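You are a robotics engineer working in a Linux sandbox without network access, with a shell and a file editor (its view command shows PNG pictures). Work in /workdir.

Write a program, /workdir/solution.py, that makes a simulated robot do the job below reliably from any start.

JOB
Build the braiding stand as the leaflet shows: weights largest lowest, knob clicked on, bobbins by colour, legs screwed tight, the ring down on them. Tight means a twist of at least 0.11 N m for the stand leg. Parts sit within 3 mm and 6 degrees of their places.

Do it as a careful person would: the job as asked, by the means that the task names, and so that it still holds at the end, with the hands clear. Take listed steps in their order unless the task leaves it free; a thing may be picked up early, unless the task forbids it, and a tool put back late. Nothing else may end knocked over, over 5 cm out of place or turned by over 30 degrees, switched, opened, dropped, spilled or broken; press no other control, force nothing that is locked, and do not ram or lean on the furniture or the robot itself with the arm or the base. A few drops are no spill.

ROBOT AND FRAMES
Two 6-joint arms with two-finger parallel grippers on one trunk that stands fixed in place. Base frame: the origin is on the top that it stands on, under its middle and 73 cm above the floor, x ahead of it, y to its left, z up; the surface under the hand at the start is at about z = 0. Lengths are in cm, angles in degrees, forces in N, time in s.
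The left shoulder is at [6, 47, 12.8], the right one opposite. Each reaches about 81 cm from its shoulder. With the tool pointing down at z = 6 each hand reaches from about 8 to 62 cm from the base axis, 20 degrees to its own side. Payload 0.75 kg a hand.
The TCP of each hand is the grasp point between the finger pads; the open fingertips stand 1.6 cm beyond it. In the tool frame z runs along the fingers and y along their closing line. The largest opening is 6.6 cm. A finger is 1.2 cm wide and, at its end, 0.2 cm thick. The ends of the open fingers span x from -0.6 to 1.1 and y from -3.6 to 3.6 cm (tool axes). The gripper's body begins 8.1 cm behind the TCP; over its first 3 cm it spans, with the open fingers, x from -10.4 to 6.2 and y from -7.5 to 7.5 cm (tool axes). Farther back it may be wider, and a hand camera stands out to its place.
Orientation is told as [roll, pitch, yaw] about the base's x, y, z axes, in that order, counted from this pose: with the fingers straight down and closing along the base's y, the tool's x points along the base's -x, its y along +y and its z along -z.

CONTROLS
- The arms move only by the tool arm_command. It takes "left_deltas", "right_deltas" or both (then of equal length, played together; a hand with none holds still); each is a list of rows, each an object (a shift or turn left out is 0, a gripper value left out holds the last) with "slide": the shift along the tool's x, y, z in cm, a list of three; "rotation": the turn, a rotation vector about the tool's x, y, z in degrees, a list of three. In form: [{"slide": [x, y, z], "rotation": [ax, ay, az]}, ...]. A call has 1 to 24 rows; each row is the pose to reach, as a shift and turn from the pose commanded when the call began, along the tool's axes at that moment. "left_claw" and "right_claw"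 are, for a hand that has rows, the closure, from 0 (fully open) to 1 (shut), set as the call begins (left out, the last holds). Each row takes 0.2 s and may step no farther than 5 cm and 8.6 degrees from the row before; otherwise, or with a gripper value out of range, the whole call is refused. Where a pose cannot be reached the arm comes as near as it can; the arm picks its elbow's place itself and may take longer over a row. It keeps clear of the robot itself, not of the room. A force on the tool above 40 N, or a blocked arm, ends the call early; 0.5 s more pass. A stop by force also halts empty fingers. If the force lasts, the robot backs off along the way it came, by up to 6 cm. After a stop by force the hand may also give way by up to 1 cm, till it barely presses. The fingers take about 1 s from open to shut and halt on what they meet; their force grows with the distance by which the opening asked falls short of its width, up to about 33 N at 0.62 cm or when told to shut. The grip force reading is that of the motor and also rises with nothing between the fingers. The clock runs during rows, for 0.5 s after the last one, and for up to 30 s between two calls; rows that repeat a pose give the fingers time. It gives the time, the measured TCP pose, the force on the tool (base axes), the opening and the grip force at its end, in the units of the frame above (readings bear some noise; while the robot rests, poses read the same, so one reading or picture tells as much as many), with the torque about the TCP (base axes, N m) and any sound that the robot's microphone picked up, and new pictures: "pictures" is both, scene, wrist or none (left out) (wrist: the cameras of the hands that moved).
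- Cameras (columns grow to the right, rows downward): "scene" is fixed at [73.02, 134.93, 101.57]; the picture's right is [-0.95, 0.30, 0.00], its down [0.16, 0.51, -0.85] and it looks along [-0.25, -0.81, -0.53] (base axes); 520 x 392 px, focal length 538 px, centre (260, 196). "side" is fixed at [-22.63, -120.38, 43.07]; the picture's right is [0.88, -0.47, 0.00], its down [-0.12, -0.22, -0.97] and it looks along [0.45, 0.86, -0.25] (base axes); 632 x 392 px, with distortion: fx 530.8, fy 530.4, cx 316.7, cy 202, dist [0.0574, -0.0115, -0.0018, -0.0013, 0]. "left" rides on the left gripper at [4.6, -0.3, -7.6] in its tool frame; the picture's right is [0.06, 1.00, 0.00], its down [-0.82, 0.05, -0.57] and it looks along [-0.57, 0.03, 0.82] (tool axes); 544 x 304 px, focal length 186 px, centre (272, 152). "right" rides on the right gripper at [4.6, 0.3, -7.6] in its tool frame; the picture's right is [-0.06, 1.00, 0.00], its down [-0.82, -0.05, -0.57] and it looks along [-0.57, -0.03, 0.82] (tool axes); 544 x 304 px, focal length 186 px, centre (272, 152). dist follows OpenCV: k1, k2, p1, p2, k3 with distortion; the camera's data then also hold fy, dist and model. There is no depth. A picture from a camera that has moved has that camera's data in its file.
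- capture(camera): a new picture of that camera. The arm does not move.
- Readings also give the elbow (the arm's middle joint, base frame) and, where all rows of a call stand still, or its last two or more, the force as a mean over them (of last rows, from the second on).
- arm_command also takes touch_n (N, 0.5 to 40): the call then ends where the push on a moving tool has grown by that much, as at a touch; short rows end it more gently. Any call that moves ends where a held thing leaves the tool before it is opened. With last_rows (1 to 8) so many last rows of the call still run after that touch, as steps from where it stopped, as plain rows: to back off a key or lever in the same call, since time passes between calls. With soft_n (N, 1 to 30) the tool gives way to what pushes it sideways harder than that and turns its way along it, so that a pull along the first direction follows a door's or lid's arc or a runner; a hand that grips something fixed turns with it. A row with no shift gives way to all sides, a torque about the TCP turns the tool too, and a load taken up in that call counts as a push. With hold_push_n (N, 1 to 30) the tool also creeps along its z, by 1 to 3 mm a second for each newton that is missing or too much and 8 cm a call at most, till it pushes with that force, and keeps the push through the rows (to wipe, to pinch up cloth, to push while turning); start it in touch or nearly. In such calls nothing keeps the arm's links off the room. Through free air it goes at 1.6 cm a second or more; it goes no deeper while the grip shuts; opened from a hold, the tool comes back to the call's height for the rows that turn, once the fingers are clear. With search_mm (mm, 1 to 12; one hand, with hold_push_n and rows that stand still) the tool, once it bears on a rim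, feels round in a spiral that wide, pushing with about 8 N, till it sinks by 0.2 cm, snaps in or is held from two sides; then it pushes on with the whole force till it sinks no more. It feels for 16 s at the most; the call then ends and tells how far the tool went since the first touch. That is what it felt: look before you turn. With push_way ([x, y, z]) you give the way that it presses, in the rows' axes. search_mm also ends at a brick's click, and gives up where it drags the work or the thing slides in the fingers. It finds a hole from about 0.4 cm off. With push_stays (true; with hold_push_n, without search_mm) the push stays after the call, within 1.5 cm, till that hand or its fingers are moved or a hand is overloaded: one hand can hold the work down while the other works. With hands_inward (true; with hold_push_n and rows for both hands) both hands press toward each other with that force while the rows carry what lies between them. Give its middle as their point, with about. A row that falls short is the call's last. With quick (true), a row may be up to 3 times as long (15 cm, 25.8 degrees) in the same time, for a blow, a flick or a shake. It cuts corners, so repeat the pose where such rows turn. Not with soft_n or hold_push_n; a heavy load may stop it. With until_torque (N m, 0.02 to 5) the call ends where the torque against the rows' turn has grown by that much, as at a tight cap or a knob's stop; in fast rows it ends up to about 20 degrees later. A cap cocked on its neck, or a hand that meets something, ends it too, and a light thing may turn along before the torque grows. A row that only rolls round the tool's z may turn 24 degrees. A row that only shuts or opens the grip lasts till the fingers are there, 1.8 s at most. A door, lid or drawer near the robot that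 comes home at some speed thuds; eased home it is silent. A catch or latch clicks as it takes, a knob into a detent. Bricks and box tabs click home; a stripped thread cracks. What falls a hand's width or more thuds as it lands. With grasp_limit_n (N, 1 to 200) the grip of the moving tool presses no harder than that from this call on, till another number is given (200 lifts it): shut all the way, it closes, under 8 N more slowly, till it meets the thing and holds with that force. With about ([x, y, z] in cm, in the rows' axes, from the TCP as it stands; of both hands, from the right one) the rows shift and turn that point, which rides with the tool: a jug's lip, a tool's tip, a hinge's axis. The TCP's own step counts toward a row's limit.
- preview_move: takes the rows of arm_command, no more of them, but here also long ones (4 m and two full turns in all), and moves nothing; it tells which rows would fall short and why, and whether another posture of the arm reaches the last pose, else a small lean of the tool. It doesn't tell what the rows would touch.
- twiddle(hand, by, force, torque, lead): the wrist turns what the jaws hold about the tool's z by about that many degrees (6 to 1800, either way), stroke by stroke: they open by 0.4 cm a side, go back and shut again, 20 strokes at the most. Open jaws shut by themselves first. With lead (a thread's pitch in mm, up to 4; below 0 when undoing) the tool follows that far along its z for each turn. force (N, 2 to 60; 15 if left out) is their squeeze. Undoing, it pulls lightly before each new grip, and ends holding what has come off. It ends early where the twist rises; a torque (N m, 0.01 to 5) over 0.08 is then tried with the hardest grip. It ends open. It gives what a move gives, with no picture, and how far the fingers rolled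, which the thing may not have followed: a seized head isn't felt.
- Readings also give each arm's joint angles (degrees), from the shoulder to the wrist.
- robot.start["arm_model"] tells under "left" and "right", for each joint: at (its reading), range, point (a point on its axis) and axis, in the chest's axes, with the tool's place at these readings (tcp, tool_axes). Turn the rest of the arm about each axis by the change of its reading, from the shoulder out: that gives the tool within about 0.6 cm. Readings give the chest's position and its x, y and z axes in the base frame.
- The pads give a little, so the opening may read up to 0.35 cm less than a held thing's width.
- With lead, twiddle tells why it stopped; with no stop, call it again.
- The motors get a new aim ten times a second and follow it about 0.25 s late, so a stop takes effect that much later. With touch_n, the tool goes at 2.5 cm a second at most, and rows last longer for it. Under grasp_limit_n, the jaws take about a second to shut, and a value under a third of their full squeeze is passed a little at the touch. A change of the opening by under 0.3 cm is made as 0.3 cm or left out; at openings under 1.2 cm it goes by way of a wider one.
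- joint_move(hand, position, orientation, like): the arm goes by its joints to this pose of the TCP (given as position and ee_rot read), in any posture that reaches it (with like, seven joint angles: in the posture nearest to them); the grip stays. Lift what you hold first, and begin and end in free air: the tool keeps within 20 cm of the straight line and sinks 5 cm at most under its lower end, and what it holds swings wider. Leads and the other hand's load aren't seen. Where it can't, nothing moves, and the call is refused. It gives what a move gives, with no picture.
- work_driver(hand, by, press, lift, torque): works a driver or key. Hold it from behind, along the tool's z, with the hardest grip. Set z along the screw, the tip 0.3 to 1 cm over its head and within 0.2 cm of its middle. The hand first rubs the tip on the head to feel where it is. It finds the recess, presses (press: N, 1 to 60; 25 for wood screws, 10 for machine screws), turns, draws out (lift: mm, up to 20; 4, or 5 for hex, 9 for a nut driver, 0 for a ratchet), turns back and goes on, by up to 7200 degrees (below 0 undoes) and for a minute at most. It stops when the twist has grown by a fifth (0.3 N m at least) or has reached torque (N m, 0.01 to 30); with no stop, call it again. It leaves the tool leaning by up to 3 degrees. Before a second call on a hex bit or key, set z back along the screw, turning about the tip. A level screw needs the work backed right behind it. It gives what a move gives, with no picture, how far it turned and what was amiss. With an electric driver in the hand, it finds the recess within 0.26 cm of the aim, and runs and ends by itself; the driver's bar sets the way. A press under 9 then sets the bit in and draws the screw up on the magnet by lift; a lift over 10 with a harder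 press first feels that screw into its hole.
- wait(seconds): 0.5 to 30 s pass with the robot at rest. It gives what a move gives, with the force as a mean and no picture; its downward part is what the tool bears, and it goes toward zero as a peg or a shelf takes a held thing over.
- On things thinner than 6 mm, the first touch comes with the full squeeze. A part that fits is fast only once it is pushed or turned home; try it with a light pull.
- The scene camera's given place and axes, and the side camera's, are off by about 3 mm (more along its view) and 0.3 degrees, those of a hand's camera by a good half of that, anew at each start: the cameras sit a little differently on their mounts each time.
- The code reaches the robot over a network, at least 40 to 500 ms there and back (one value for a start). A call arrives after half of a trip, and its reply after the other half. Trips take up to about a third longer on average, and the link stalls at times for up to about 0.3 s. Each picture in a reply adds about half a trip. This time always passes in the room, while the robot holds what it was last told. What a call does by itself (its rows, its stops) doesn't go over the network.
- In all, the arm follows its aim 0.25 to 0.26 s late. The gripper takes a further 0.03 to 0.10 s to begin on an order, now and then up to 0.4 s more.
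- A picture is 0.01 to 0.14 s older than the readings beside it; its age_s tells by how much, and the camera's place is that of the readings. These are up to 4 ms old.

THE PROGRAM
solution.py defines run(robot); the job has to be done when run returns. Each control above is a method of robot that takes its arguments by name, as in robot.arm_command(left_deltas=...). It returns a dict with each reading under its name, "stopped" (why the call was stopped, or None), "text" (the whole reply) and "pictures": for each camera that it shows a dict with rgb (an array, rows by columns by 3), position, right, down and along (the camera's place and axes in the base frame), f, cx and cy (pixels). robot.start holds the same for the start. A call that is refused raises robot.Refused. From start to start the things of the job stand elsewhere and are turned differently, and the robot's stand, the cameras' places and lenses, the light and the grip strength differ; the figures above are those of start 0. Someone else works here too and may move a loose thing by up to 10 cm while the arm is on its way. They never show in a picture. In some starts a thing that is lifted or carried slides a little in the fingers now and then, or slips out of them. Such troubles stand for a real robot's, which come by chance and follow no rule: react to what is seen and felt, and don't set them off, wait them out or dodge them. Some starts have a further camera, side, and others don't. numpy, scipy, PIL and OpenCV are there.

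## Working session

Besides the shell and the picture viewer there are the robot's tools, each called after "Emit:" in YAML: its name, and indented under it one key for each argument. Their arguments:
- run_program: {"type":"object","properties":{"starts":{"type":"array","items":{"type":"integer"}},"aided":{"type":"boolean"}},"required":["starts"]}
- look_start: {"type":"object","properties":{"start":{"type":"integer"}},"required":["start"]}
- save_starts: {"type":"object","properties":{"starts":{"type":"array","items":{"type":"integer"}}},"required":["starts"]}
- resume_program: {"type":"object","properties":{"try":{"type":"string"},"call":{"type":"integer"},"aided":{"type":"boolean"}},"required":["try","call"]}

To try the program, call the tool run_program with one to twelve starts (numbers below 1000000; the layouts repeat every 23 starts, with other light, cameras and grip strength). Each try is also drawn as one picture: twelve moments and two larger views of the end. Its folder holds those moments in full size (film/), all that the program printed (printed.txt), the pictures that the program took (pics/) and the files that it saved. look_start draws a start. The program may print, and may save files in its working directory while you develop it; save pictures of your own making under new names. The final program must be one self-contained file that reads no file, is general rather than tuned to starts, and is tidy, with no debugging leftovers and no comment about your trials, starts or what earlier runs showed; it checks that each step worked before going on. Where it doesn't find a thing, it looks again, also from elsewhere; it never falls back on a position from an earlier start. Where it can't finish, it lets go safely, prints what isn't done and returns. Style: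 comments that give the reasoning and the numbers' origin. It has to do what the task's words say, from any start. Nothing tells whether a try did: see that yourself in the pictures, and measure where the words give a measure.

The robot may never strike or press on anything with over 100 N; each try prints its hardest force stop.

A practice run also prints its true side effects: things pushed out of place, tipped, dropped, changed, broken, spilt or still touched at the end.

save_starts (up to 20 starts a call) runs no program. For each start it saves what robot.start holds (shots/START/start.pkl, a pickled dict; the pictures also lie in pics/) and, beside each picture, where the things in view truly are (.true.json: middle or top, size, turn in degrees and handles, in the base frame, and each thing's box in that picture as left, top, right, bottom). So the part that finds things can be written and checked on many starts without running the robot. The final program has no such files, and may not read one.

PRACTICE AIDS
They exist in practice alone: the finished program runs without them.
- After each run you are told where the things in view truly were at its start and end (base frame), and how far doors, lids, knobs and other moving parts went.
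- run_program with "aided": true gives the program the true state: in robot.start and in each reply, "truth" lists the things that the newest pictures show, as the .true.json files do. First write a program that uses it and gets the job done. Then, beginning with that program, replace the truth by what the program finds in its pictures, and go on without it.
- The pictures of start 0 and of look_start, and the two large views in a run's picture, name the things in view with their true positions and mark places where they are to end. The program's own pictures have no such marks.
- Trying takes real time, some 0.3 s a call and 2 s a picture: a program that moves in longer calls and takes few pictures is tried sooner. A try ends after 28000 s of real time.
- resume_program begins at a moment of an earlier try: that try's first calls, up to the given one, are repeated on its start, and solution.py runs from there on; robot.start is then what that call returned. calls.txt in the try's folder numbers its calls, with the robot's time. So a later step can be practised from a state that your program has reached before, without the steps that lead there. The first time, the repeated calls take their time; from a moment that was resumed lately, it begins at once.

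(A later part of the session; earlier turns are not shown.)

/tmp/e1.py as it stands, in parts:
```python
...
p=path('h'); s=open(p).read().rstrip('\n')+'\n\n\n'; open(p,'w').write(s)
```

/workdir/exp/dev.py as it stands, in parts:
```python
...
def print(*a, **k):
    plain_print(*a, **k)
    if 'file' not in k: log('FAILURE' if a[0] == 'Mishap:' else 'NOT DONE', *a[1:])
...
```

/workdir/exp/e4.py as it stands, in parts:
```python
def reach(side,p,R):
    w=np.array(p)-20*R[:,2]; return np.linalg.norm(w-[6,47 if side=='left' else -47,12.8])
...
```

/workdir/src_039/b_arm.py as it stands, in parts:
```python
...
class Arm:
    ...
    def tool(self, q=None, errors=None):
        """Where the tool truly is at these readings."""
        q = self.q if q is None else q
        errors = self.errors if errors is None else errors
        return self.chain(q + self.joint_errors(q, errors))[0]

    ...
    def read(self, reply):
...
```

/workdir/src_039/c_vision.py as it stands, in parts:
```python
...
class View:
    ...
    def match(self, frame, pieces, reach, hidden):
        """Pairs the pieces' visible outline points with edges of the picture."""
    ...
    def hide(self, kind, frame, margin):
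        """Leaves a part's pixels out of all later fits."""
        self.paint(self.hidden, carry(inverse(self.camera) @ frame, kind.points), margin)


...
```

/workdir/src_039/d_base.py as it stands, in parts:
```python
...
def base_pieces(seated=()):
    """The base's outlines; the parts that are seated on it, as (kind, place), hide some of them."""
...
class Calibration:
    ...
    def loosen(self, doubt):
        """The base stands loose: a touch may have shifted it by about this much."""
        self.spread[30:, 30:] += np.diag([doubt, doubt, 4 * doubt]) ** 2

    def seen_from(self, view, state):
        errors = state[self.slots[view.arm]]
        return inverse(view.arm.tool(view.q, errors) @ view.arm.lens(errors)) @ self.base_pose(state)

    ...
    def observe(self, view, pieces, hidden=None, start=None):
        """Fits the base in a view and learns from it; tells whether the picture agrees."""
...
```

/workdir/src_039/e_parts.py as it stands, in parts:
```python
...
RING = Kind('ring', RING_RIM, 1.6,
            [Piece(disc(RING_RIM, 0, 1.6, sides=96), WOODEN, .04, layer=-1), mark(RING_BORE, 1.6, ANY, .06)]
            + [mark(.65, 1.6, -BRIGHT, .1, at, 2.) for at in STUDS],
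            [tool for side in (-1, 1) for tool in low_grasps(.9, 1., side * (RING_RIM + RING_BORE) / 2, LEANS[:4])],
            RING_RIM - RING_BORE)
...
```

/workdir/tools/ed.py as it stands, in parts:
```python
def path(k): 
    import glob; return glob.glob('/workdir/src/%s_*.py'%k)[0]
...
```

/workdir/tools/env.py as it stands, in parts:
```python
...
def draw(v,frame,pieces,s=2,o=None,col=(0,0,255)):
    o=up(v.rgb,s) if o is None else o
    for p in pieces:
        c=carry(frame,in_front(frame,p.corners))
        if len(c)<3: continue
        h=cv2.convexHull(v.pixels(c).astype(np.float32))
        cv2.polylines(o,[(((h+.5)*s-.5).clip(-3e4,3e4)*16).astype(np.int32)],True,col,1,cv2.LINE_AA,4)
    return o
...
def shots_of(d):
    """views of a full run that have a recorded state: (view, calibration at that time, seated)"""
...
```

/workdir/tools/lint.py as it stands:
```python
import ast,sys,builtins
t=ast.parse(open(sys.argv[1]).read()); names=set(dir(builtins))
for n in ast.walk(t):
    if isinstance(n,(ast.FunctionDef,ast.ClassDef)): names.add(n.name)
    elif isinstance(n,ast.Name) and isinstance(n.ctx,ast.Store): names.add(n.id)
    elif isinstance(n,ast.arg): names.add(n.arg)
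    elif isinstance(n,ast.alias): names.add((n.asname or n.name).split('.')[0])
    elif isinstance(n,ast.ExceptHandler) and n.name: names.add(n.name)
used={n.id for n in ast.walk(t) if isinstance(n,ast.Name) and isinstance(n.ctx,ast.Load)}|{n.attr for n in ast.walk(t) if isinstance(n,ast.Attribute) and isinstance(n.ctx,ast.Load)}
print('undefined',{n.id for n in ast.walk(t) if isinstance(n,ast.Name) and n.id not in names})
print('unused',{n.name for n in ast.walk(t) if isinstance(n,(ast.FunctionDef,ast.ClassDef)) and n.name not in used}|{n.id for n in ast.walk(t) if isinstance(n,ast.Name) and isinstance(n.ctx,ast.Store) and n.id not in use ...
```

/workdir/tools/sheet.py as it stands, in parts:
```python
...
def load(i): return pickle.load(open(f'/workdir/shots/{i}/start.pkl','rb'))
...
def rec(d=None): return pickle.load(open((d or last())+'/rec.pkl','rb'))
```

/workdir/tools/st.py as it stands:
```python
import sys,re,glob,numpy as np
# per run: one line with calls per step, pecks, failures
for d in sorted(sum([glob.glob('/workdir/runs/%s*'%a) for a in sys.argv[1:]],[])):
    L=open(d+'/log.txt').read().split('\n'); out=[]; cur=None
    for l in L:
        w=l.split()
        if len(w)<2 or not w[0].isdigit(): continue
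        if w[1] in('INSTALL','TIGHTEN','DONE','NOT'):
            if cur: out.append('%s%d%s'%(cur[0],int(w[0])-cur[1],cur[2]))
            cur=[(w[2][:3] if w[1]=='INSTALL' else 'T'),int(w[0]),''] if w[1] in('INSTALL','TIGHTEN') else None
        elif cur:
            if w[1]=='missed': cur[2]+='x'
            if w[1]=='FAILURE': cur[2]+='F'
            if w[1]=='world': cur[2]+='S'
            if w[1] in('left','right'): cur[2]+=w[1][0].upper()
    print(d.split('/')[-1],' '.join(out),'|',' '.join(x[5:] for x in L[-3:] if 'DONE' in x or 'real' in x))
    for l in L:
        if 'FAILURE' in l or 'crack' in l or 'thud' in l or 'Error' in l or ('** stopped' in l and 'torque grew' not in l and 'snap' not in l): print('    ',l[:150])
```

```bash
cd /workdir; python3 tools/st.py 041 | grep -v "FAILURE\|\*\*" | cut -c1-220; grep -B7 -A3 "base is not" runs/041_start156/log.txt | grep -v "route\|stance" | cut -c1-150; grep -B6 "fell short" runs/041_start15[68]/log.txt | cut -c22-190
```

```text
041_start148 lar27R lar32L sma67LFSL sma67RSLx kno37R yel36L yel33R red29R red29R gre31L gre29R blu59RL blu33R leg31L T49 leg34L T56 leg35Lx T46 leg42Lx T44 rin53L | DONE real 1163 cpu 105
041_start149 lar27R lar28R sma27R sma27R kno34R yel33R yel44SR red30R red54RSR gre36R gre24R blu27R blu29R leg32L T47 leg30L T48 leg30L T48 leg38Lx T49 rin45L | DONE real 1035 cpu 101
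041_start150 lar41Rx lar29R sma31R sma28R kno29R yel35L yel31R red26R red27R gre29R gre30R blu31R blu30R leg29L T50 leg32L T47 leg40Lx T66 leg35L T44 rin49L | DONE real 1140 cpu 98
041_start151 lar27R lar34R sma30R sma27R kno34R yel31L yel33R red47Rxx red29R gre30L gre31R blu59RL blu32RR leg30L T46 leg32L T44 leg30L T43 leg30L T43 rin46L | DONE real 988 cpu 98
041_start152 lar29L lar32R sma31R sma31R kno36R yel33L yel30R red36L red28R gre30L gre32RR blu33L blu33R leg29L T44 leg30L T44 leg38Lx T44 leg34L T44 rin48L | DONE real 996 cpu 91
041_start153 lar30R lar25R sma30R sma55RFSR kno31R yel30L yel33R red30R red29R gre29R gre36Rx blu39Rx blu28R leg31L T49 leg36L T46 leg34L T46 leg29L T45 rin51L | DONE real 1020 cpu 95
041_start154 lar29R lar30R sma30R sma32R kno29R yel27R yel28R red28R red27R gre31R gre34RR blu31R blu29R leg41Lx T48 leg37L T45 leg27L T46 leg38Lx T51 rin50L | DONE real 1037 cpu 93
041_start155 lar27R lar33R sma33R sma30L kno32R yel86Lxxxxxxx yel30R red28R red28R gre31R gre26R blu30R blu30R leg33L T47 leg27L T45 leg33L T45 leg29L T57 rin53L | DONE real 1024 cpu 96
041_start156 lar28R lar31R sma35R sma30R kno38R yel28R yel27R red31R red52RFRx gre28R gre82RFFRFx blu28R blu30R leg42Lx T48 leg75Lxxxx T47 leg31L T69 leg34L T49 rin57L | DONE real 1173 cpu 112
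041_start157 lar33R lar31R sma31R sma28R kno31R yel34L yel33R red42Rx red29R gre29R gre33R blu29R blu29R leg30L T57 leg45Lx T45 leg30L T47 leg31L T44 rin49L | DONE real 1039 cpu 95
041_start158 lar24R lar27R sma34R sma28R kno31R yel31L yel41RSR red46RFRFR red30R gre34R gre28R blu31R blu28R leg32L T51 leg29L T45 leg32L T46 leg29L T45 rin54L | DONE real 1063 cpu 95
041_start159 lar28R lar31R sma29RR sma31R kno29R yel30R yel30R red33R red26R gre27R gre30R blu27R blu28R leg33L T47 leg37Lx T49 leg42Lx T46 leg39Lx T50 rin54L | DONE real 984 cpu 93
 405   load 0.89 271 [ 0.02 -0.04 -0.13 -0.11 -0.78  0.  ] 2.83
 405   base 0.39 74 [ 0.05  0.17 -0.01  0.    0.03  0.02]
 407   load 0.86 263 [-0.01 -0.01  0.01  0.11 -0.08 -0.  ] 2.83
 407   base 0.39 76 [ 0.03  0.17 -0.01  0.    0.02  0.04]
 407 FAILURE the base is not where it was
 410 board [27.5 -1.5  0. ] 0.62
 410   base 0.93 129 [ 0.25 -0.03 -0.04 -0.01  0.02 -0.03]
 412   load 0.86 261 [ 0.01  0.01 -0.01 -0.16  0.08  0.  ] 2.83
 412   base 0.48 93 [-0.04  0.18  0.12 -0.01  0.03 -0.06]
 414   load 0.83 253 [-0.02 -0.01  0.02  0.21 -0.16 -0.  ] 2.83
 414   base 0.48 97 [-0.02  0.17  0.16 -0.01 -0.02 -0.02]
 414 FAILURE the base is not where it was
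 417 board [27.5 -1.5  0. ] 0.62
 417   base 0.93 131 [ 0.04  0.02  0.   -0.01  0.02 -0.02]
--
 441   load 0.90 264 [-0.1  -0.04 -0.01  0.05 -0.18 -0.  ] 2.83
 441   base 0.41 78 [-0.1   0.16  0.13 -0.02  0.08 -0.1 ]
 443   load 0.89 262 [-0.   -0.    0.01 -0.02 -0.   -0.  ] 2.83
 443   base 0.11 21 [-0.02 -0.01 -0.02 -0.03  0.02 -0.02]
 443 FAILURE the base is not where it was
 446 board [27.5 -1.5  0. ] 0.63
 446   base 0.93 131 [-0.03 -0.01 -0.03 -0.01 -0.06  0.05]
.txt- 312 INSTALL red bobbin [3.1  9.21 2.2 ]
.txt- 312  move 1.2 relay 1.2 [ 18.79 -40.73  -0.06] 0
.txt- 312   right lean 0 [ 25.88 -28.4  158.83  -0.02  49.1   -3.85] [75.39 34.04 74.11 -0.02 71.31 17.23]
.txt- 312   route 0.2 1
.txt- 315   close red bobbin 0.82 266 [ 19.09 -41.     0.43] 0
.txt- 315   close red bobbin 0.68 213 [ 19.23 -40.94  -0.22] 0
.txt: 317 FAILURE the right arm fell short of a pose

.txt- 280 INSTALL red bobbin [3.1  9.21 2.2 ]
.txt- 280  move 1.0 relay 1.0 [ 20.69 -44.88  -0.06] 0
.txt- 280   right lean 0 [  9.2  -26.98 157.07  -3.84  50.9  -11.28] [ 49.8   46.27  51.04  -3.84  83.76 -13.58]
.txt- 280   route 0.2 1
.txt- 283   close red bobbin 0.84 265 [ 20.74 -44.75   0.24] 0
.txt- 283   close red bobbin 0.84 260 [ 20.74 -44.75   0.22] 0
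.txt: 285 FAILURE the right arm fell short of a pose

.txt- 290   base 0.95 243 [-0.15 -0.11 -0.06  0.02 -0.1   0.12]
.txt- 290  move 1.4 relay 1.4 [ 20.74 -44.75   0.24] 0
.txt- 290   right lean 0 [  9.67 -27.41 156.63  -3.84  51.81 -10.8 ] [ 49.63  45.95  51.65  -3.84  83.49 -13.59]
.txt- 290   route 0.0 1
.txt- 292   close red bobbin 0.81 247 [ 20.75 -44.74   0.28] 0
.txt- 292   close red bobbin 0.81 249 [ 20.73 -44.74   0.33] 0
.txt: 294 FAILURE the right arm fell short of a pose
```

```bash
cd /workdir; python3 - <<'E'
import sys,glob,re; sys.path[:0]=['/workdir/tools']
from sheet import *
for d in ('041_start156','041_start158'):
  r=rec('/workdir/runs/'+d)
  for n,kw,rp in r['calls']:
    if 'out of reach' in rp.get('text',''): print(d,rp['right_position'],rp['right_ee_rot'],len(kw['right_deltas']),re.findall(r'out of reach.*',rp['text'])[0][48:])
E
awk '$1>=225 && $1<=300' runs/041_start155/log.txt | grep "base\|peck\|missed\|seat\|INSTALL" | cut -c1-100 | head -40; python3 - <<'E'
import cv2,glob,numpy as np
f=sorted(glob.glob('/workdir/runs/041_start155/s02[3-5]*_load.jpg'))[2]; print(f)
cv2.imwrite('/workdir/view/a.png',np.vstack([cv2.imread(x)[:420] for x in ('/workdir/runs/041_start156/s0407_load.jpg',f)]))
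E
```

```text
041_start156 [18.8, -41.2, 3.95] [0.2, 0.5, 29.8] 4 row 4 (row 4: the arm would meet the robot's body; short by 0.4 cm and 0.0 degrees)
041_start158 [20.22, -45.69, 4.54] [-2.7, 2.5, 22.5] 4 row 4 (row 4: the arm would meet the robot's body; short by 0.8 cm and 0.0 degrees)
041_start158 [20.23, -45.64, 4.57] [-2.7, 2.8, 22.5] 4 row 4 (row 4: the arm would meet the robot's body; short by 0.8 cm and 0.0 degrees)
 236   base 0.91 142 [ 0.02 -0.07 -0.11  0.02 -0.02  0.04]
 238   base 0.91 134 [ 0.04  0.    0.06  0.01  0.03 -0.06]
 241  peck [-0. -0.] [-0.03  0.02]
 243  missed [0.09 0.07 2.24]
 245   base 0.93 156 [ 0.01  0.01  0.03 -0.    0.11 -0.1 ]
 250  peck [-0.   -0.08] [ 0.02 -0.07]
 252  missed [ 0.07 -0.04  2.19]
 254   base 0.92 151 [ 0.01  0.    0.   -0.01  0.03 -0.03]
 256  peck [-0.12  0.04] [-0.08  0.06]
 258  missed [-0.06  0.08  2.27]
 260   base 0.92 151 [-0.   -0.01  0.02  0.01 -0.02 -0.02]
 265  peck [-0.08 -0.12] [-0.05 -0.09]
 267  missed [-0.02 -0.08  2.27]
 269   base 0.93 152 [-0.02 -0.01  0.01  0.02  0.01 -0.01]
 271  peck [-0.2 -0. ] [-0.09  0.08]
 273  missed [-0.07  0.1   2.28]
 275   base 0.92 152 [ 0.    0.01  0.01 -0.02 -0.02 -0.02]
 280  peck [ 0.16 -0.12] [ 0.26 -0.18]
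 282  missed [ 0.35 -0.11  2.24]
 284   base 0.92 153 [ 0.   -0.    0.01 -0.01 -0.07 -0.  ]
 288  peck [-0.16 -0.12] [-0.13 -0.06]
 290  missed [-0.11 -0.04  2.28]
 292   base 0.92 149 [ 0.01 -0.    0.02 -0.01 -0.03 -0.03]
 294  peck [0.12 0.16] [0.08 0.11]
/workdir/runs/041_start155/s0245_load.jpg
```

View /workdir/view/a.png

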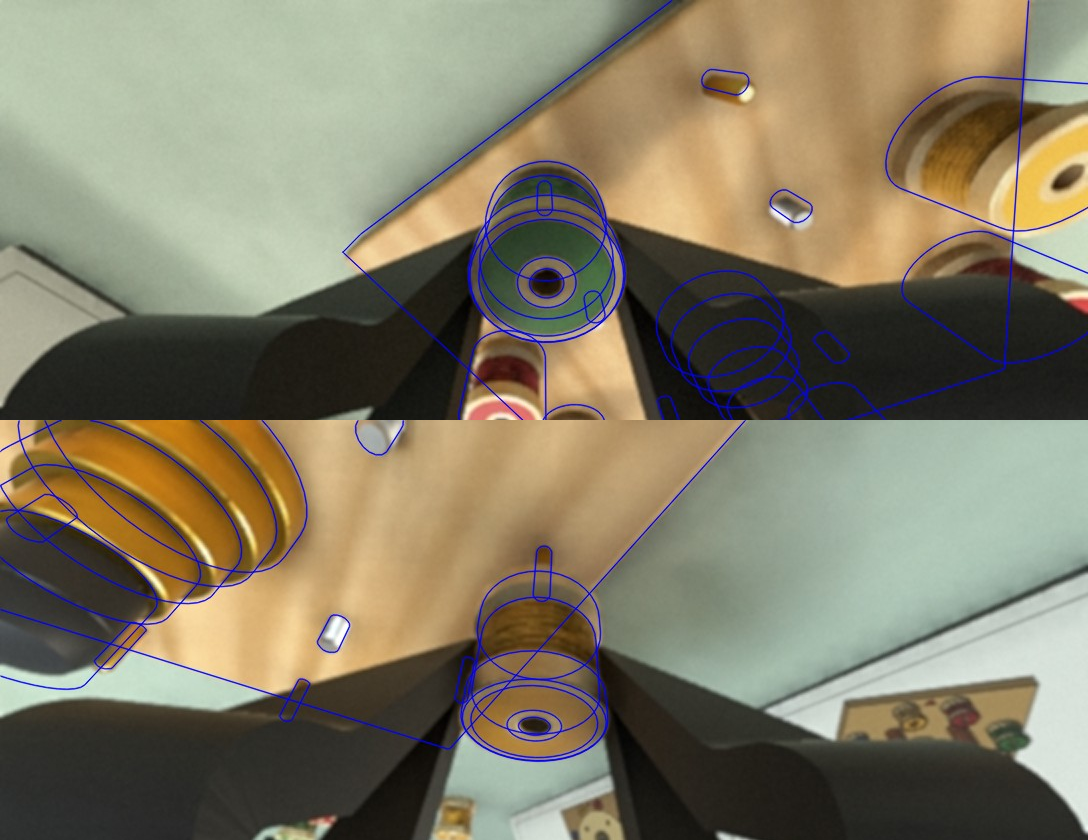

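```bash
cd /workdir; cat > tools/t78.py <<'E'
exec(open('/workdir/tools/env.py').read())
import re
for f in sorted(glob.glob('runs/0[34]*_start*/log.txt')):
    d=f[:-8]
    if d[5:8]<'032': continue
    L=open(f).read().split('\n')
    bad={int(l.split()[0]) for l in L if re.match(r' *\d+ +base ',l) and float(l.split()[2])<.55 and int(l.split()[3])>15}
    if not bad: continue
    try: shots=shots_of(d)
    except Exception: continue
    for v,C,seated in shots:
        if v.i in bad and v.tag=='load' and v.arm.load is not RING:
            v.hide(v.arm.load,v.arm.tool()@v.arm.held,5); out=[]; P=base_pieces(seated); s0,p0=C.state.copy(),C.spread.copy()
            for lo in (0,.15,.3):
                C.state[:]=s0; C.spread=p0.copy(); C.loosen(lo); msgs=[]
                log=lambda *a: msgs.append(a)
                ok=C.observe(v,P); out.append('%s %s %s'%(msgs[0][0][7:],ok,(C.state-s0)[30:].round(2)))
            print(d[5:],v.i,v.arm.load.name[:6],' | '.join(out))
E
timeout 550 python3 tools/t78.py 2>&1 | cut -c1-170 | tail -60
```

```text
032_start101 382 green  0.37 74 True [0. 0. 0.] | 0.81 159 True [-0.1   0.23 -0.19] | 0.81 159 True [-0.1   0.24 -0.2 ]
032_start102 416 green  0.41 75 True [0. 0. 0.] | 0.54 95 True [0. 0. 0.] | 0.75 136 True [-0.04  0.22  0.12]
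032_start102 418 green  0.39 71 True [0. 0. 0.] | 0.63 115 True [-0.09  0.23  0.14] | 0.63 115 True [-0.1   0.24  0.15]
032_start102 431 green  0.54 115 False [0. 0. 0.] | 0.53 114 True [0. 0. 0.] | 0.53 114 True [0. 0. 0.]
032_start104 385 green  0.34 50 True [0. 0. 0.] | 0.74 108 True [-0.01  0.17  0.19] | 0.75 110 True [0.   0.18 0.18]
032_start108 378 green  0.34 63 True [0. 0. 0.] | 0.80 152 True [-0.13  0.27 -0.01] | 0.80 151 True [-0.14  0.28 -0.01]
032_start108 380 green  0.24 48 True [0. 0. 0.] | 0.80 157 True [-0.1   0.26 -0.02] | 0.80 156 True [-0.11  0.27 -0.02]
032_start110 400 green  0.15 28 False [0. 0. 0.] | 0.78 149 True [-0.02  0.39 -0.07] | 0.78 150 True [ 0.09  0.38 -0.11]
032_start110 402 green  0.38 76 True [0. 0. 0.] | 0.79 157 True [-0.05  0.41 -0.16] | 0.77 156 True [ 0.09  0.4  -0.17]
032_start110 431 blue b 0.53 92 True [0. 0. 0.] | 0.98 179 True [-0.15 -0.41  0.44] | 0.98 181 True [-0.17 -0.41  0.42]
032_start110 433 blue b 0.54 91 True [0. 0. 0.] | 0.98 167 True [-0.12 -0.4   0.42] | 0.98 170 True [-0.14 -0.39  0.41]
034_start118 376 green  0.37 71 True [0. 0. 0.] | 0.79 151 True [-0.1   0.3  -0.18] | 0.81 154 True [-0.05  0.31 -0.2 ]
034_start118 378 green  0.42 85 True [0. 0. 0.] | 0.58 117 True [-0.14  0.28  0.1 ] | 0.74 150 True [-0.09  0.36 -0.34]
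034_start118 391 green  0.53 116 True [0. 0. 0.] | 0.64 140 True [ 0.04  0.39 -0.77] | 0.64 140 True [ 0.03  0.4  -0.77]
034_start119 398 green  0.35 65 True [0. 0. 0.] | 0.61 112 True [-0.05  0.2   0.79] | 0.80 152 True [-0.02  0.31 -0.01]
034_start119 400 green  0.37 74 True [0. 0. 0.] | 0.64 124 True [-0.04  0.19  0.66] | 0.79 157 True [-0.03  0.28  0.03]
034_start120 172 smalle 0.52 84 False [0. 0. 0.] | 0.53 86 False [0. 0. 0.] | 0.53 86 False [0. 0. 0.]
034_start120 174 smalle 0.41 51 False [0. 0. 0.] | 0.44 57 False [0. 0. 0.] | 0.43 55 False [0. 0. 0.]
034_start120 303 yellow 0.54 218 True [0. 0. 0.] | 0.86 345 True [-0.01  0.33 -0.45] | 0.86 346 True [ 0.01  0.36 -0.48]
034_start122 364 green  0.34 63 True [0. 0. 0.] | 0.81 151 True [-0.    0.23  0.06] | 0.81 151 True [-0.    0.25  0.06]
034_start122 366 green  0.36 69 True [0. 0. 0.] | 0.50 96 True [0. 0. 0.] | 0.80 156 True [ 0.01  0.29 -0.04]
034_start122 372 green  0.36 70 True [0. 0. 0.] | 0.45 87 True [0. 0. 0.] | 0.78 154 True [ 0.04  0.3  -0.15]
034_start122 378 green  0.36 71 True [0. 0. 0.] | 0.50 96 False [0. 0. 0.] | 0.76 149 True [0.   0.29 0.01]
034_start123 258 yellow 0.54 200 True [0. 0. 0.] | 0.54 201 True [0. 0. 0.] | 0.81 300 True [ 0.04  0.25 -0.12]
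038_start12 389 green  0.35 45 True [0. 0. 0.] | 0.75 92 True [-0.1   0.17  0.21] | 0.77 94 True [-0.15  0.17  0.52]
038_start13 438 blue b 0.47 28 True [0. 0. 0.] | 0.93 57 True [0. 0. 0.] | 0.93 56 False [0. 0. 0.]
038_start16 377 green  0.14 27 False [0. 0. 0.] | 0.69 137 True [-0.09  0.31 -0.01] | 0.80 159 True [-0.12  0.32 -0.04]
038_start18 406 blue b 0.29 25 False [0. 0. 0.] | 0.81 73 True [ 0.07 -0.22  0.9 ] | 0.80 72 True [ 0.09 -0.24  1.04]
038_start18 408 blue b 0.32 26 False [0. 0. 0.] | 0.83 68 True [ 0.09 -0.21  0.64] | 0.82 68 True [ 0.1  -0.23  0.82]
039_start12 390 green  0.33 45 True [0. 0. 0.] | 0.78 106 True [-0.07  0.16  0.25] | 0.78 105 True [-0.07  0.16  0.3 ]
039_start12 392 green  0.32 46 True [0. 0. 0.] | 0.74 105 True [-0.06  0.15  0.33] | 0.77 109 True [-0.14  0.15  0.71]
039_start12 419 blue b 0.46 36 False [0. 0. 0.] | 0.73 57 True [0. 0. 0.] | 0.74 56 True [0. 0. 0.]
039_start12 421 blue b 0.48 42 True [0. 0. 0.] | 0.80 71 True [ 0.   -0.15  0.14] | 0.72 63 True [ 0.01 -0.16 -0.37]
039_start18 379 green  0.37 70 True [0. 0. 0.] | 0.70 132 True [0.03 0.28 0.37] | 0.71 135 True [0.06 0.3  0.39]
039_start18 381 green  0.15 29 False [0. 0. 0.] | 0.61 123 True [0.08 0.26 0.09] | 0.61 125 True [ 0.17  0.42 -0.67]
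039_start3 370 green  0.38 74 True [0. 0. 0.] | 0.79 155 True [-0.05  0.3  -0.12] | 0.80 156 True [ 0.06  0.29 -0.18]
039_start3 372 green  0.45 88 True [0. 0. 0.] | 0.46 91 True [0. 0. 0.] | 0.77 155 True [ 0.08  0.3  -0.21]
039_start3 401 blue b 0.41 81 False [0. 0. 0.] | 0.92 194 True [-0.03 -0.37  0.19] | 0.92 194 True [-0.04 -0.37  0.18]
039_start3 403 blue b 0.54 94 True [0. 0. 0.] | 0.98 175 True [ 0.04 -0.34  0.24] | 0.98 175 True [ 0.04 -0.35  0.25]
039_start5 168 smalle 0.52 81 False [0. 0. 0.] | 0.54 84 False [0. 0. 0.] | 0.54 84 False [0. 0. 0.]
039_start5 170 smalle 0.40 52 False [0. 0. 0.] | 0.42 57 False [0. 0. 0.] | 0.41 55 False [0. 0. 0.]
040_start139 373 green  0.37 72 True [0. 0. 0.] | 0.77 151 True [-0.04  0.19 -0.09] | 0.77 151 True [-0.05  0.2  -0.1 ]
040_start139 375 green  0.34 70 True [0. 0. 0.] | 0.74 156 True [-0.09  0.2  -0.07] | 0.74 156 True [-0.09  0.21 -0.08]
040_start142 201 knob 0.18 34 False [0. 0. 0.] | 0.56 103 True [ 0.21  0.16 -0.09] | 0.74 136 True [ 0.31  0.39 -0.18]
040_start142 203 knob 0.28 43 True [0. 0. 0.] | 0.85 135 True [ 0.25  0.19 -0.07] | 0.86 137 True [ 0.31  0.34 -0.07]
040_start142 408 green  0.40 76 True [0. 0. 0.] | 0.59 109 True [-0.04  0.15  0.84] | 0.79 153 True [ 0.03  0.3  -0.17]
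040_start142 410 green  0.43 85 True [0. 0. 0.] | 0.65 126 True [-0.07  0.15  0.85] | 0.80 158 True [ 0.04  0.31 -0.14]
040_start145 364 green  0.38 72 True [0. 0. 0.] | 0.74 143 True [-0.04  0.28 -0.03] | 0.75 145 True [-0.04  0.29 -0.03]
040_start145 366 green  0.40 80 True [0. 0. 0.] | 0.59 117 True [-0.1   0.18  0.72] | 0.74 149 True [-0.06  0.29 -0.06]
040_start147 379 green  0.36 71 True [0. 0. 0.] | 0.80 159 True [-0.12  0.25 -0.2 ] | 0.80 159 True [-0.12  0.26 -0.2 ]
041_start151 432 blue b 0.38 26 True [0. 0. 0.] | 0.94 66 True [0.28 0.09 0.41] | 0.95 69 True [0.3  0.12 0.46]
041_start154 370 green  0.30 59 True [0. 0. 0.] | 0.79 155 True [-0.05  0.26 -0.24] | 0.79 154 True [-0.05  0.28 -0.26]
041_start154 372 green  0.38 78 True [0. 0. 0.] | 0.76 155 True [-0.14  0.3  -0.25] | 0.78 162 True [-0.05  0.28 -0.26]
041_start156 405 green  0.39 74 True [0. 0. 0.] | 0.73 138 True [-0.04  0.31 -0.54] | 0.76 147 True [ 0.04  0.3  -0.59]
041_start156 407 green  0.39 76 False [0. 0. 0.] | 0.78 155 True [ 0.04  0.26 -0.56] | 0.76 153 True [ 0.06  0.29 -0.61]
041_start156 412 green  0.48 93 False [0. 0. 0.] | 0.76 148 True [ 0.19  0.24 -0.59] | 0.78 153 True [ 0.28  0.23 -0.66]
041_start156 414 green  0.48 97 False [0. 0. 0.] | 0.76 155 True [ 0.28  0.2  -0.54] | 0.75 154 True [ 0.3   0.23 -0.59]
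041_start156 419 green  0.33 38 False [0. 0. 0.] | 0.59 67 True [ 0.52 -0.04 -0.32] | 0.90 101 True [ 0.77  0.3  -0.81]
041_start156 441 green  0.41 78 False [0. 0. 0.] | 0.56 107 True [0.25 0.1  0.06] | 0.77 153 True [ 0.34  0.21 -0.73]
041_start156 443 green  0.11 21 False [0. 0. 0.] | 0.34 70 False [0. 0. 0.] | 0.75 155 True [ 0.33  0.25 -0.58]
```

```bash
cd /workdir; cat > tools/t79.py <<'E'
exec(open('/workdir/tools/env.py').read())
ims=[]
for d,k in (('040_start139',375),('041_start154',372),('040_start145',366)):
    for v,C,seated in shots_of('runs/'+d):
        if v.i==k:
            v.hide(v.arm.load,v.arm.tool()@v.arm.held,5); P=base_pieces(seated)
            o=draw(v,C.seen_from(v,C.state),[p for p in P if p.colour is not None],s=4,col=(255,0,0))
            C.loosen(.3); C.observe(v,P); o=draw(v,C.seen_from(v,C.state),[p for p in P if p.colour is not None],s=4,o=o,col=(0,0,255))
            ims.append(o[:500,600:1750,::-1]); break
cv2.imwrite('view/a.png',np.vstack(ims))
E
python3 tools/t79.py
```

```text
(no output)
```

View /workdir/view/a.png

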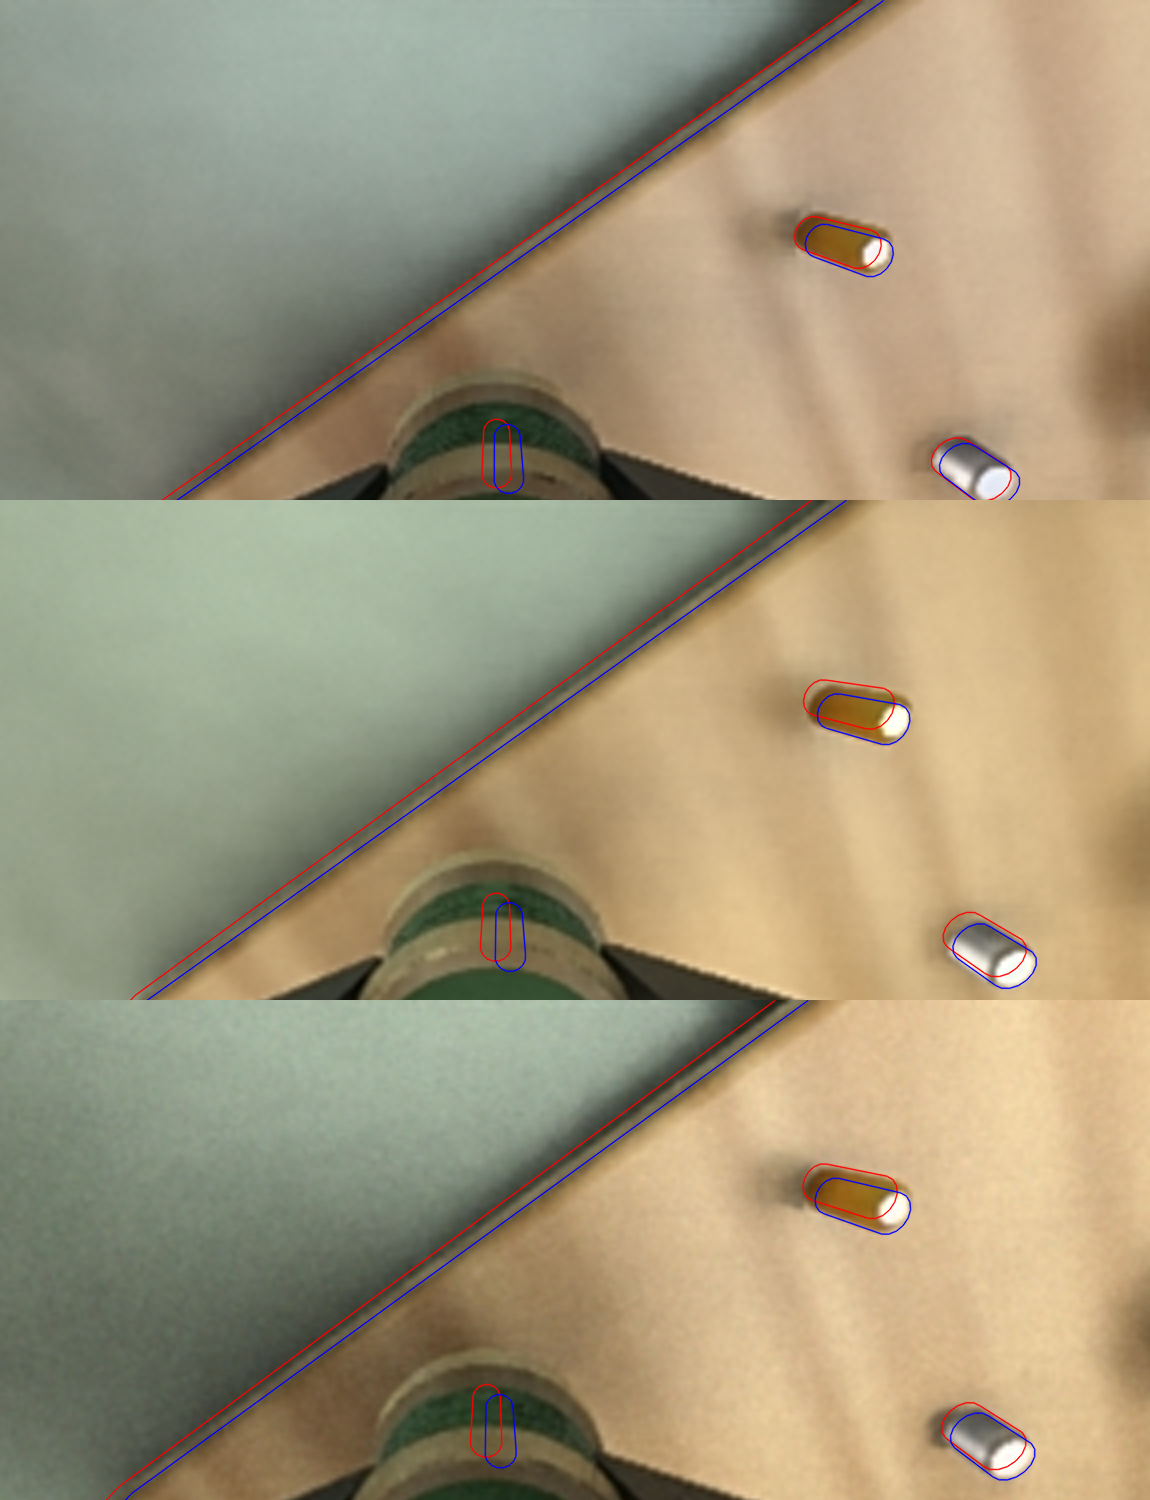

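```bash
cd /workdir && ls && wc -l src/*.py && cat tools/final.sh tools/mk.sh && diff -r src src_039 && echo same
```

```text
exp
final_034.py
final_035.py
old
pics
runs
shots
solution.py
src
src_031
src_032
src_034
src_035
src_039
start0
tools
view
   110 src/a_head.py
   282 src/b_arm.py
   286 src/c_vision.py
   107 src/d_base.py
   134 src/e_parts.py
   293 src/f_find.py
   166 src/g_plan.py
   300 src/h_bench.py
   505 src/i_build.py
  2183 total
#!/bin/bash
# builds the final solution.py: the sources without their debug lines
cd /workdir; cat src/[a-y]_*.py | grep -v '#D$' | python3 -c "
import sys,re
s=sys.stdin.read()
s=re.sub(r'\n{4,}','\n\n\n',s).rstrip()+'\n'
open('solution.py','w').write(s)"
python3 tools/lint.py solution.py; awk 'length>120{n++}END{print n" lines over 120"}' solution.py; wc -l solution.py
#!/bin/bash
# usage: mk.sh [skip letters w b l] [extra files]
cd /workdir; S="$1"; shift; (cat src/[a-y]_*.py exp/dev.py "$@"; echo; echo "SKIP = '$S'") > solution.py; python3 -c "import ast;ast.parse(open('solution.py').read())"
same
```

```bash
cd /workdir && cat src/g_plan.py
```

```text
# ---------------------------------------------------------------- keeping clear and in reach

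# Obstacles are upright cylinders (x, y, radius, top). These are the robot's own post and the arms' feet,
# with the room that it keeps around them according to preview_move.
ROBOT = [(-1, 0, 6.5, 11), (-6, 0, 5, 99)] + [(5.8, y, r, top) for y in (-47, 47) for r, top in ((11, 8.8), (6.5, 18))]
FINGERTIPS = np.array([0, 0, TIP])
YAWS = np.arange(0, 360, 15)
BLOCKED = 22        # the cost at which the hand would begin to press on an obstacle; see `crowding`


def hand_points(width):
    """Points on the hand's outside in the tool's frame, from its data sheet and its own pictures."""
    finger = []
    for z in np.linspace(TIP, -7, 9):
        root = min(1, (TIP - z) / 5.9)
        finger.append(box(np.array([-1, 0, 1]) * (.6 + 2.2 * root), width / 2 + np.array([0, .2 + 2.4 * root]), (z,)))
    finger = np.vstack(finger)
    rail = box((-2.2, 2.2), np.linspace(-7.5, 7.5, 11), (-7.5,))
    camera = box((4.2, 6.2), (-1, 1), (-7.6,))
    housing = box((-11, -9, -7, -5), (-2.3, 0, 2.3), (-8.3, -12.5))
    return np.vstack([finger, finger * [1, -1, 1], rail, camera, housing, lathe([(3.5, -13), (3.5, -20)], sides=8)])


def crowding(tool, points, obstacles):
    """A cost that begins 2 cm from an obstacle and grows steeply under 0.5 cm."""
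    at = carry(tool, points)
    near = obstacles[(norm(obstacles[:, :2] - tool[:2, 3], axis=1) < obstacles[:, 2] + 20)
                     & (obstacles[:, 3] > at[:, 2].min() - 2)]
    gaps = np.maximum(cdist(at[:, :2], near[:, :2]) - near[:, 2], at[:, 2:] - near[:, 3]).min(0)
    return .5 * (np.maximum(2 - np.sort(gaps)[:3], 0) ** 2).sum() + 30 * max(.5 - gaps.min(initial=1), 0)


def strain(arm, tool):
    """A cost for postures that work badly: a stretched elbow or a straight wrist magnify all errors."""
    if arm.margin(tool) < 2:
        return np.inf
    q = arm.readings_for(tool)
    return (max(0, 55 - q[2]) / 12) ** 2 + (max(0, 30 - q[4]) / 10) ** 2 + (q[5] / 170) ** 2


def stance_costs(arm, kind, hold, frames, rise, obstacles):
    """For each frame, the cost of holding a part there and of hovering over it."""
    points, costs = hand_points(kind.opening), []
    for frame in frames:
        tool = frame @ hold
        cost = max(strain(arm, raised(tool, rise)), strain(arm, tool))
        if cost == np.inf or carry(tool, points[points[:, 2] < -5])[:, 2].min() < .8:   # its body on the table
            costs.append(np.inf)
        else:       # best is an upright hand, with both fingertips at one height and the camera low
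            costs.append(cost + crowding(tool, points, obstacles)
                         + ((180 - tilt_of(tool)) / 20) ** 2 + (tool[2, 1] / .14) ** 2 + 5 * max(0, tool[2, 0]))
    return np.array(costs)


def set_downs(kind, hold, target):
    """For each of YAWS, the frame in which a part so held is let go at an upright target.

    The hand can lean by 52 degrees before its camera nears the table. A part that was taken from its
    side is then still tipped by up to 25; it rights itself from up to 41.
    """
    tip = turn(max(0, 180 - tilt_of(hold) - 52) * hold[:3, 1])
    if kind.stays_lying(hold):
        tip = TOOL_DOWN @ hold[:3, :3].T
    return [kind.resting(target[:3, 3], target[:3, :3] @ rot_z(yaw) @ tip) for yaw in YAWS]


def set_down_costs(arm, kind, hold, frames, rise, obstacles):
    """Like `stance_costs`; a part that stays lying also has to lie so that the hand can then stand it up."""
    costs = stance_costs(arm, kind, hold, frames, rise, obstacles)
    if kind.stays_lying(hold):
        costs += stance_costs(arm, kind, kind.side_grasps(90)[0], map(kind.settled, frames), 3, obstacles)
    return costs


class Move:
    """A way to carry a part: the arm, the tool's pose in the part's frame, and that frame at both ends."""

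    def __init__(self, cost=np.inf, arm=None, hold=None, source=None, target=None):
        self.cost, self.arm, self.hold, self.source, self.target = cost, arm, hold, source, target


def best_move(arms, kind, frame, target, rise, obstacles):
    """The cheapest Move between two frames; `rise` is how far over the target the part must hover."""
    best = Move()
    # Round parts may be turned at will; the ring's holes only line up at each quarter turn.
    allowed = (YAWS[:, None] - YAWS) % 90 == 0 if kind is RING else True
    for arm, source in product(arms, kind.ends(frame)):
        sources = [source @ pose(axes=rot_z(yaw)) for yaw in YAWS]
        for hold in kind.grasps + kind.side_grasps(tilt_of(source)):
            if target[2, 3] > 0 and 180 - tilt_of(hold) > STEEP:
                continue
            # A part that stays lying still has to be stood up by a further move.
            taking = stance_costs(arm, kind, hold, sources, 3, obstacles) + 14 * kind.stays_lying(hold)
            if taking.min() >= best.cost:
                continue
            targets = set_downs(kind, hold, target)
            leaving = set_down_costs(arm, kind, hold, targets, rise, obstacles)
            costs = np.where(allowed, taking[:, None] + leaving, np.inf)
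            i, k = np.unravel_index(costs.argmin(), costs.shape)
            if costs[i, k] < best.cost:
                spin = pose(axes=rot_z(YAWS[i]))
                best = Move(costs[i, k], arm, spin @ hold, source, targets[k] @ spin.T)
    return best


def within_reach(arm, tool, pivot):
    """Tilts a pose toward the shoulder, about a point of the tool, till the arm can reach it."""
    foot = carry(tool, pivot)
    tilt = pose(foot, turn(-1.5 * np.cross(UP, heading(bearing(foot - arm.shoulder))))) @ pose(-foot)
    for _ in range(35):
        q = arm.readings_for(tool)
        if q[2] > 27 and q[4] < 118:
            break
        tool = tilt @ tool
    return tool


def plumb_line(arm, tool, heights):
    """Joint readings that hold the tool at these heights over a pose, as upright as reach allows."""
    pivot = arm.held[:3, 3] if arm.load else FINGERTIPS
    return [arm.readings_for(within_reach(arm, raised(tool, height), pivot)) for height in heights]


def find_route(arm, goal, obstacles, lift):
    """Joint readings that lead up by at least `lift`, across and down to a goal, clear of obstacles."""
    points = hand_points(arm.width)
    if arm.load:
        points = np.vstack([points, carry(arm.held, arm.load.points)])

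    def cost(q):
        return crowding(arm.tool(q), points, obstacles) + 100 * ((q < arm.LOW - 3) | (q > arm.HIGH + 3)).any()

    def column(tool):
        stops = plumb_line(arm, tool, heights)
        return stops, np.cumsum([cost(q) for q in stops]) + .1 * heights

    heights = np.arange(0, 25, 2.)
    (up, up_costs), (down, down_costs) = column(arm.tool()), column(goal)
    pairs = [(i, k) for i in (0, 1, 2, 3, 5, 7, 9, 12) for k in (0, 1, 2, 3, 5, 7, 9, 12) if heights[i] >= lift]
    least, route = np.inf, None
    for i, k in sorted(pairs, key=lambda pair: up_costs[pair[0]] + down_costs[pair[1]]):
        a, b = up[i], down[k]
        # Straight across in joint space, or with the waist turning first or last.
        for detour, bends in ((0, [a, b]), (1, [a, np.r_[b[0], a[1:]], b]), (1, [a, np.r_[a[0], b[1:]], b])):
            total = up_costs[i] + down_costs[k] + detour
            for first, second in zip(bends, bends[1:]):
                step = difference(arm.chain(second)[0], arm.chain(first)[0])
                count = 3 + int(norm(step[:3]) / 1.5 + abs(second - first)[5] / 10)
                for q in np.linspace(first, second, count)[1:-1]:
                    total += cost(q) if total < least else 0
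            if total < least:
                least, route = total, up[1:i + 1] + bends[1:-1] + down[k::-1]
    log('  route %.1f' % least, len(route))  #D
    return route


def gaze(arm, target, distance, yaw):
    """A pose that shows a place in the middle of the strip which the fingers leave free."""
    for lean in range(0, 50, 5):
        axes = tool_axes(yaw, lean)
        tool = pose(target - distance * axes @ rot_y(-9) @ UP - axes @ arm.lens()[:3, 3], axes)
        if arm.margin(tool) > 5:
            return tool
    return None
```

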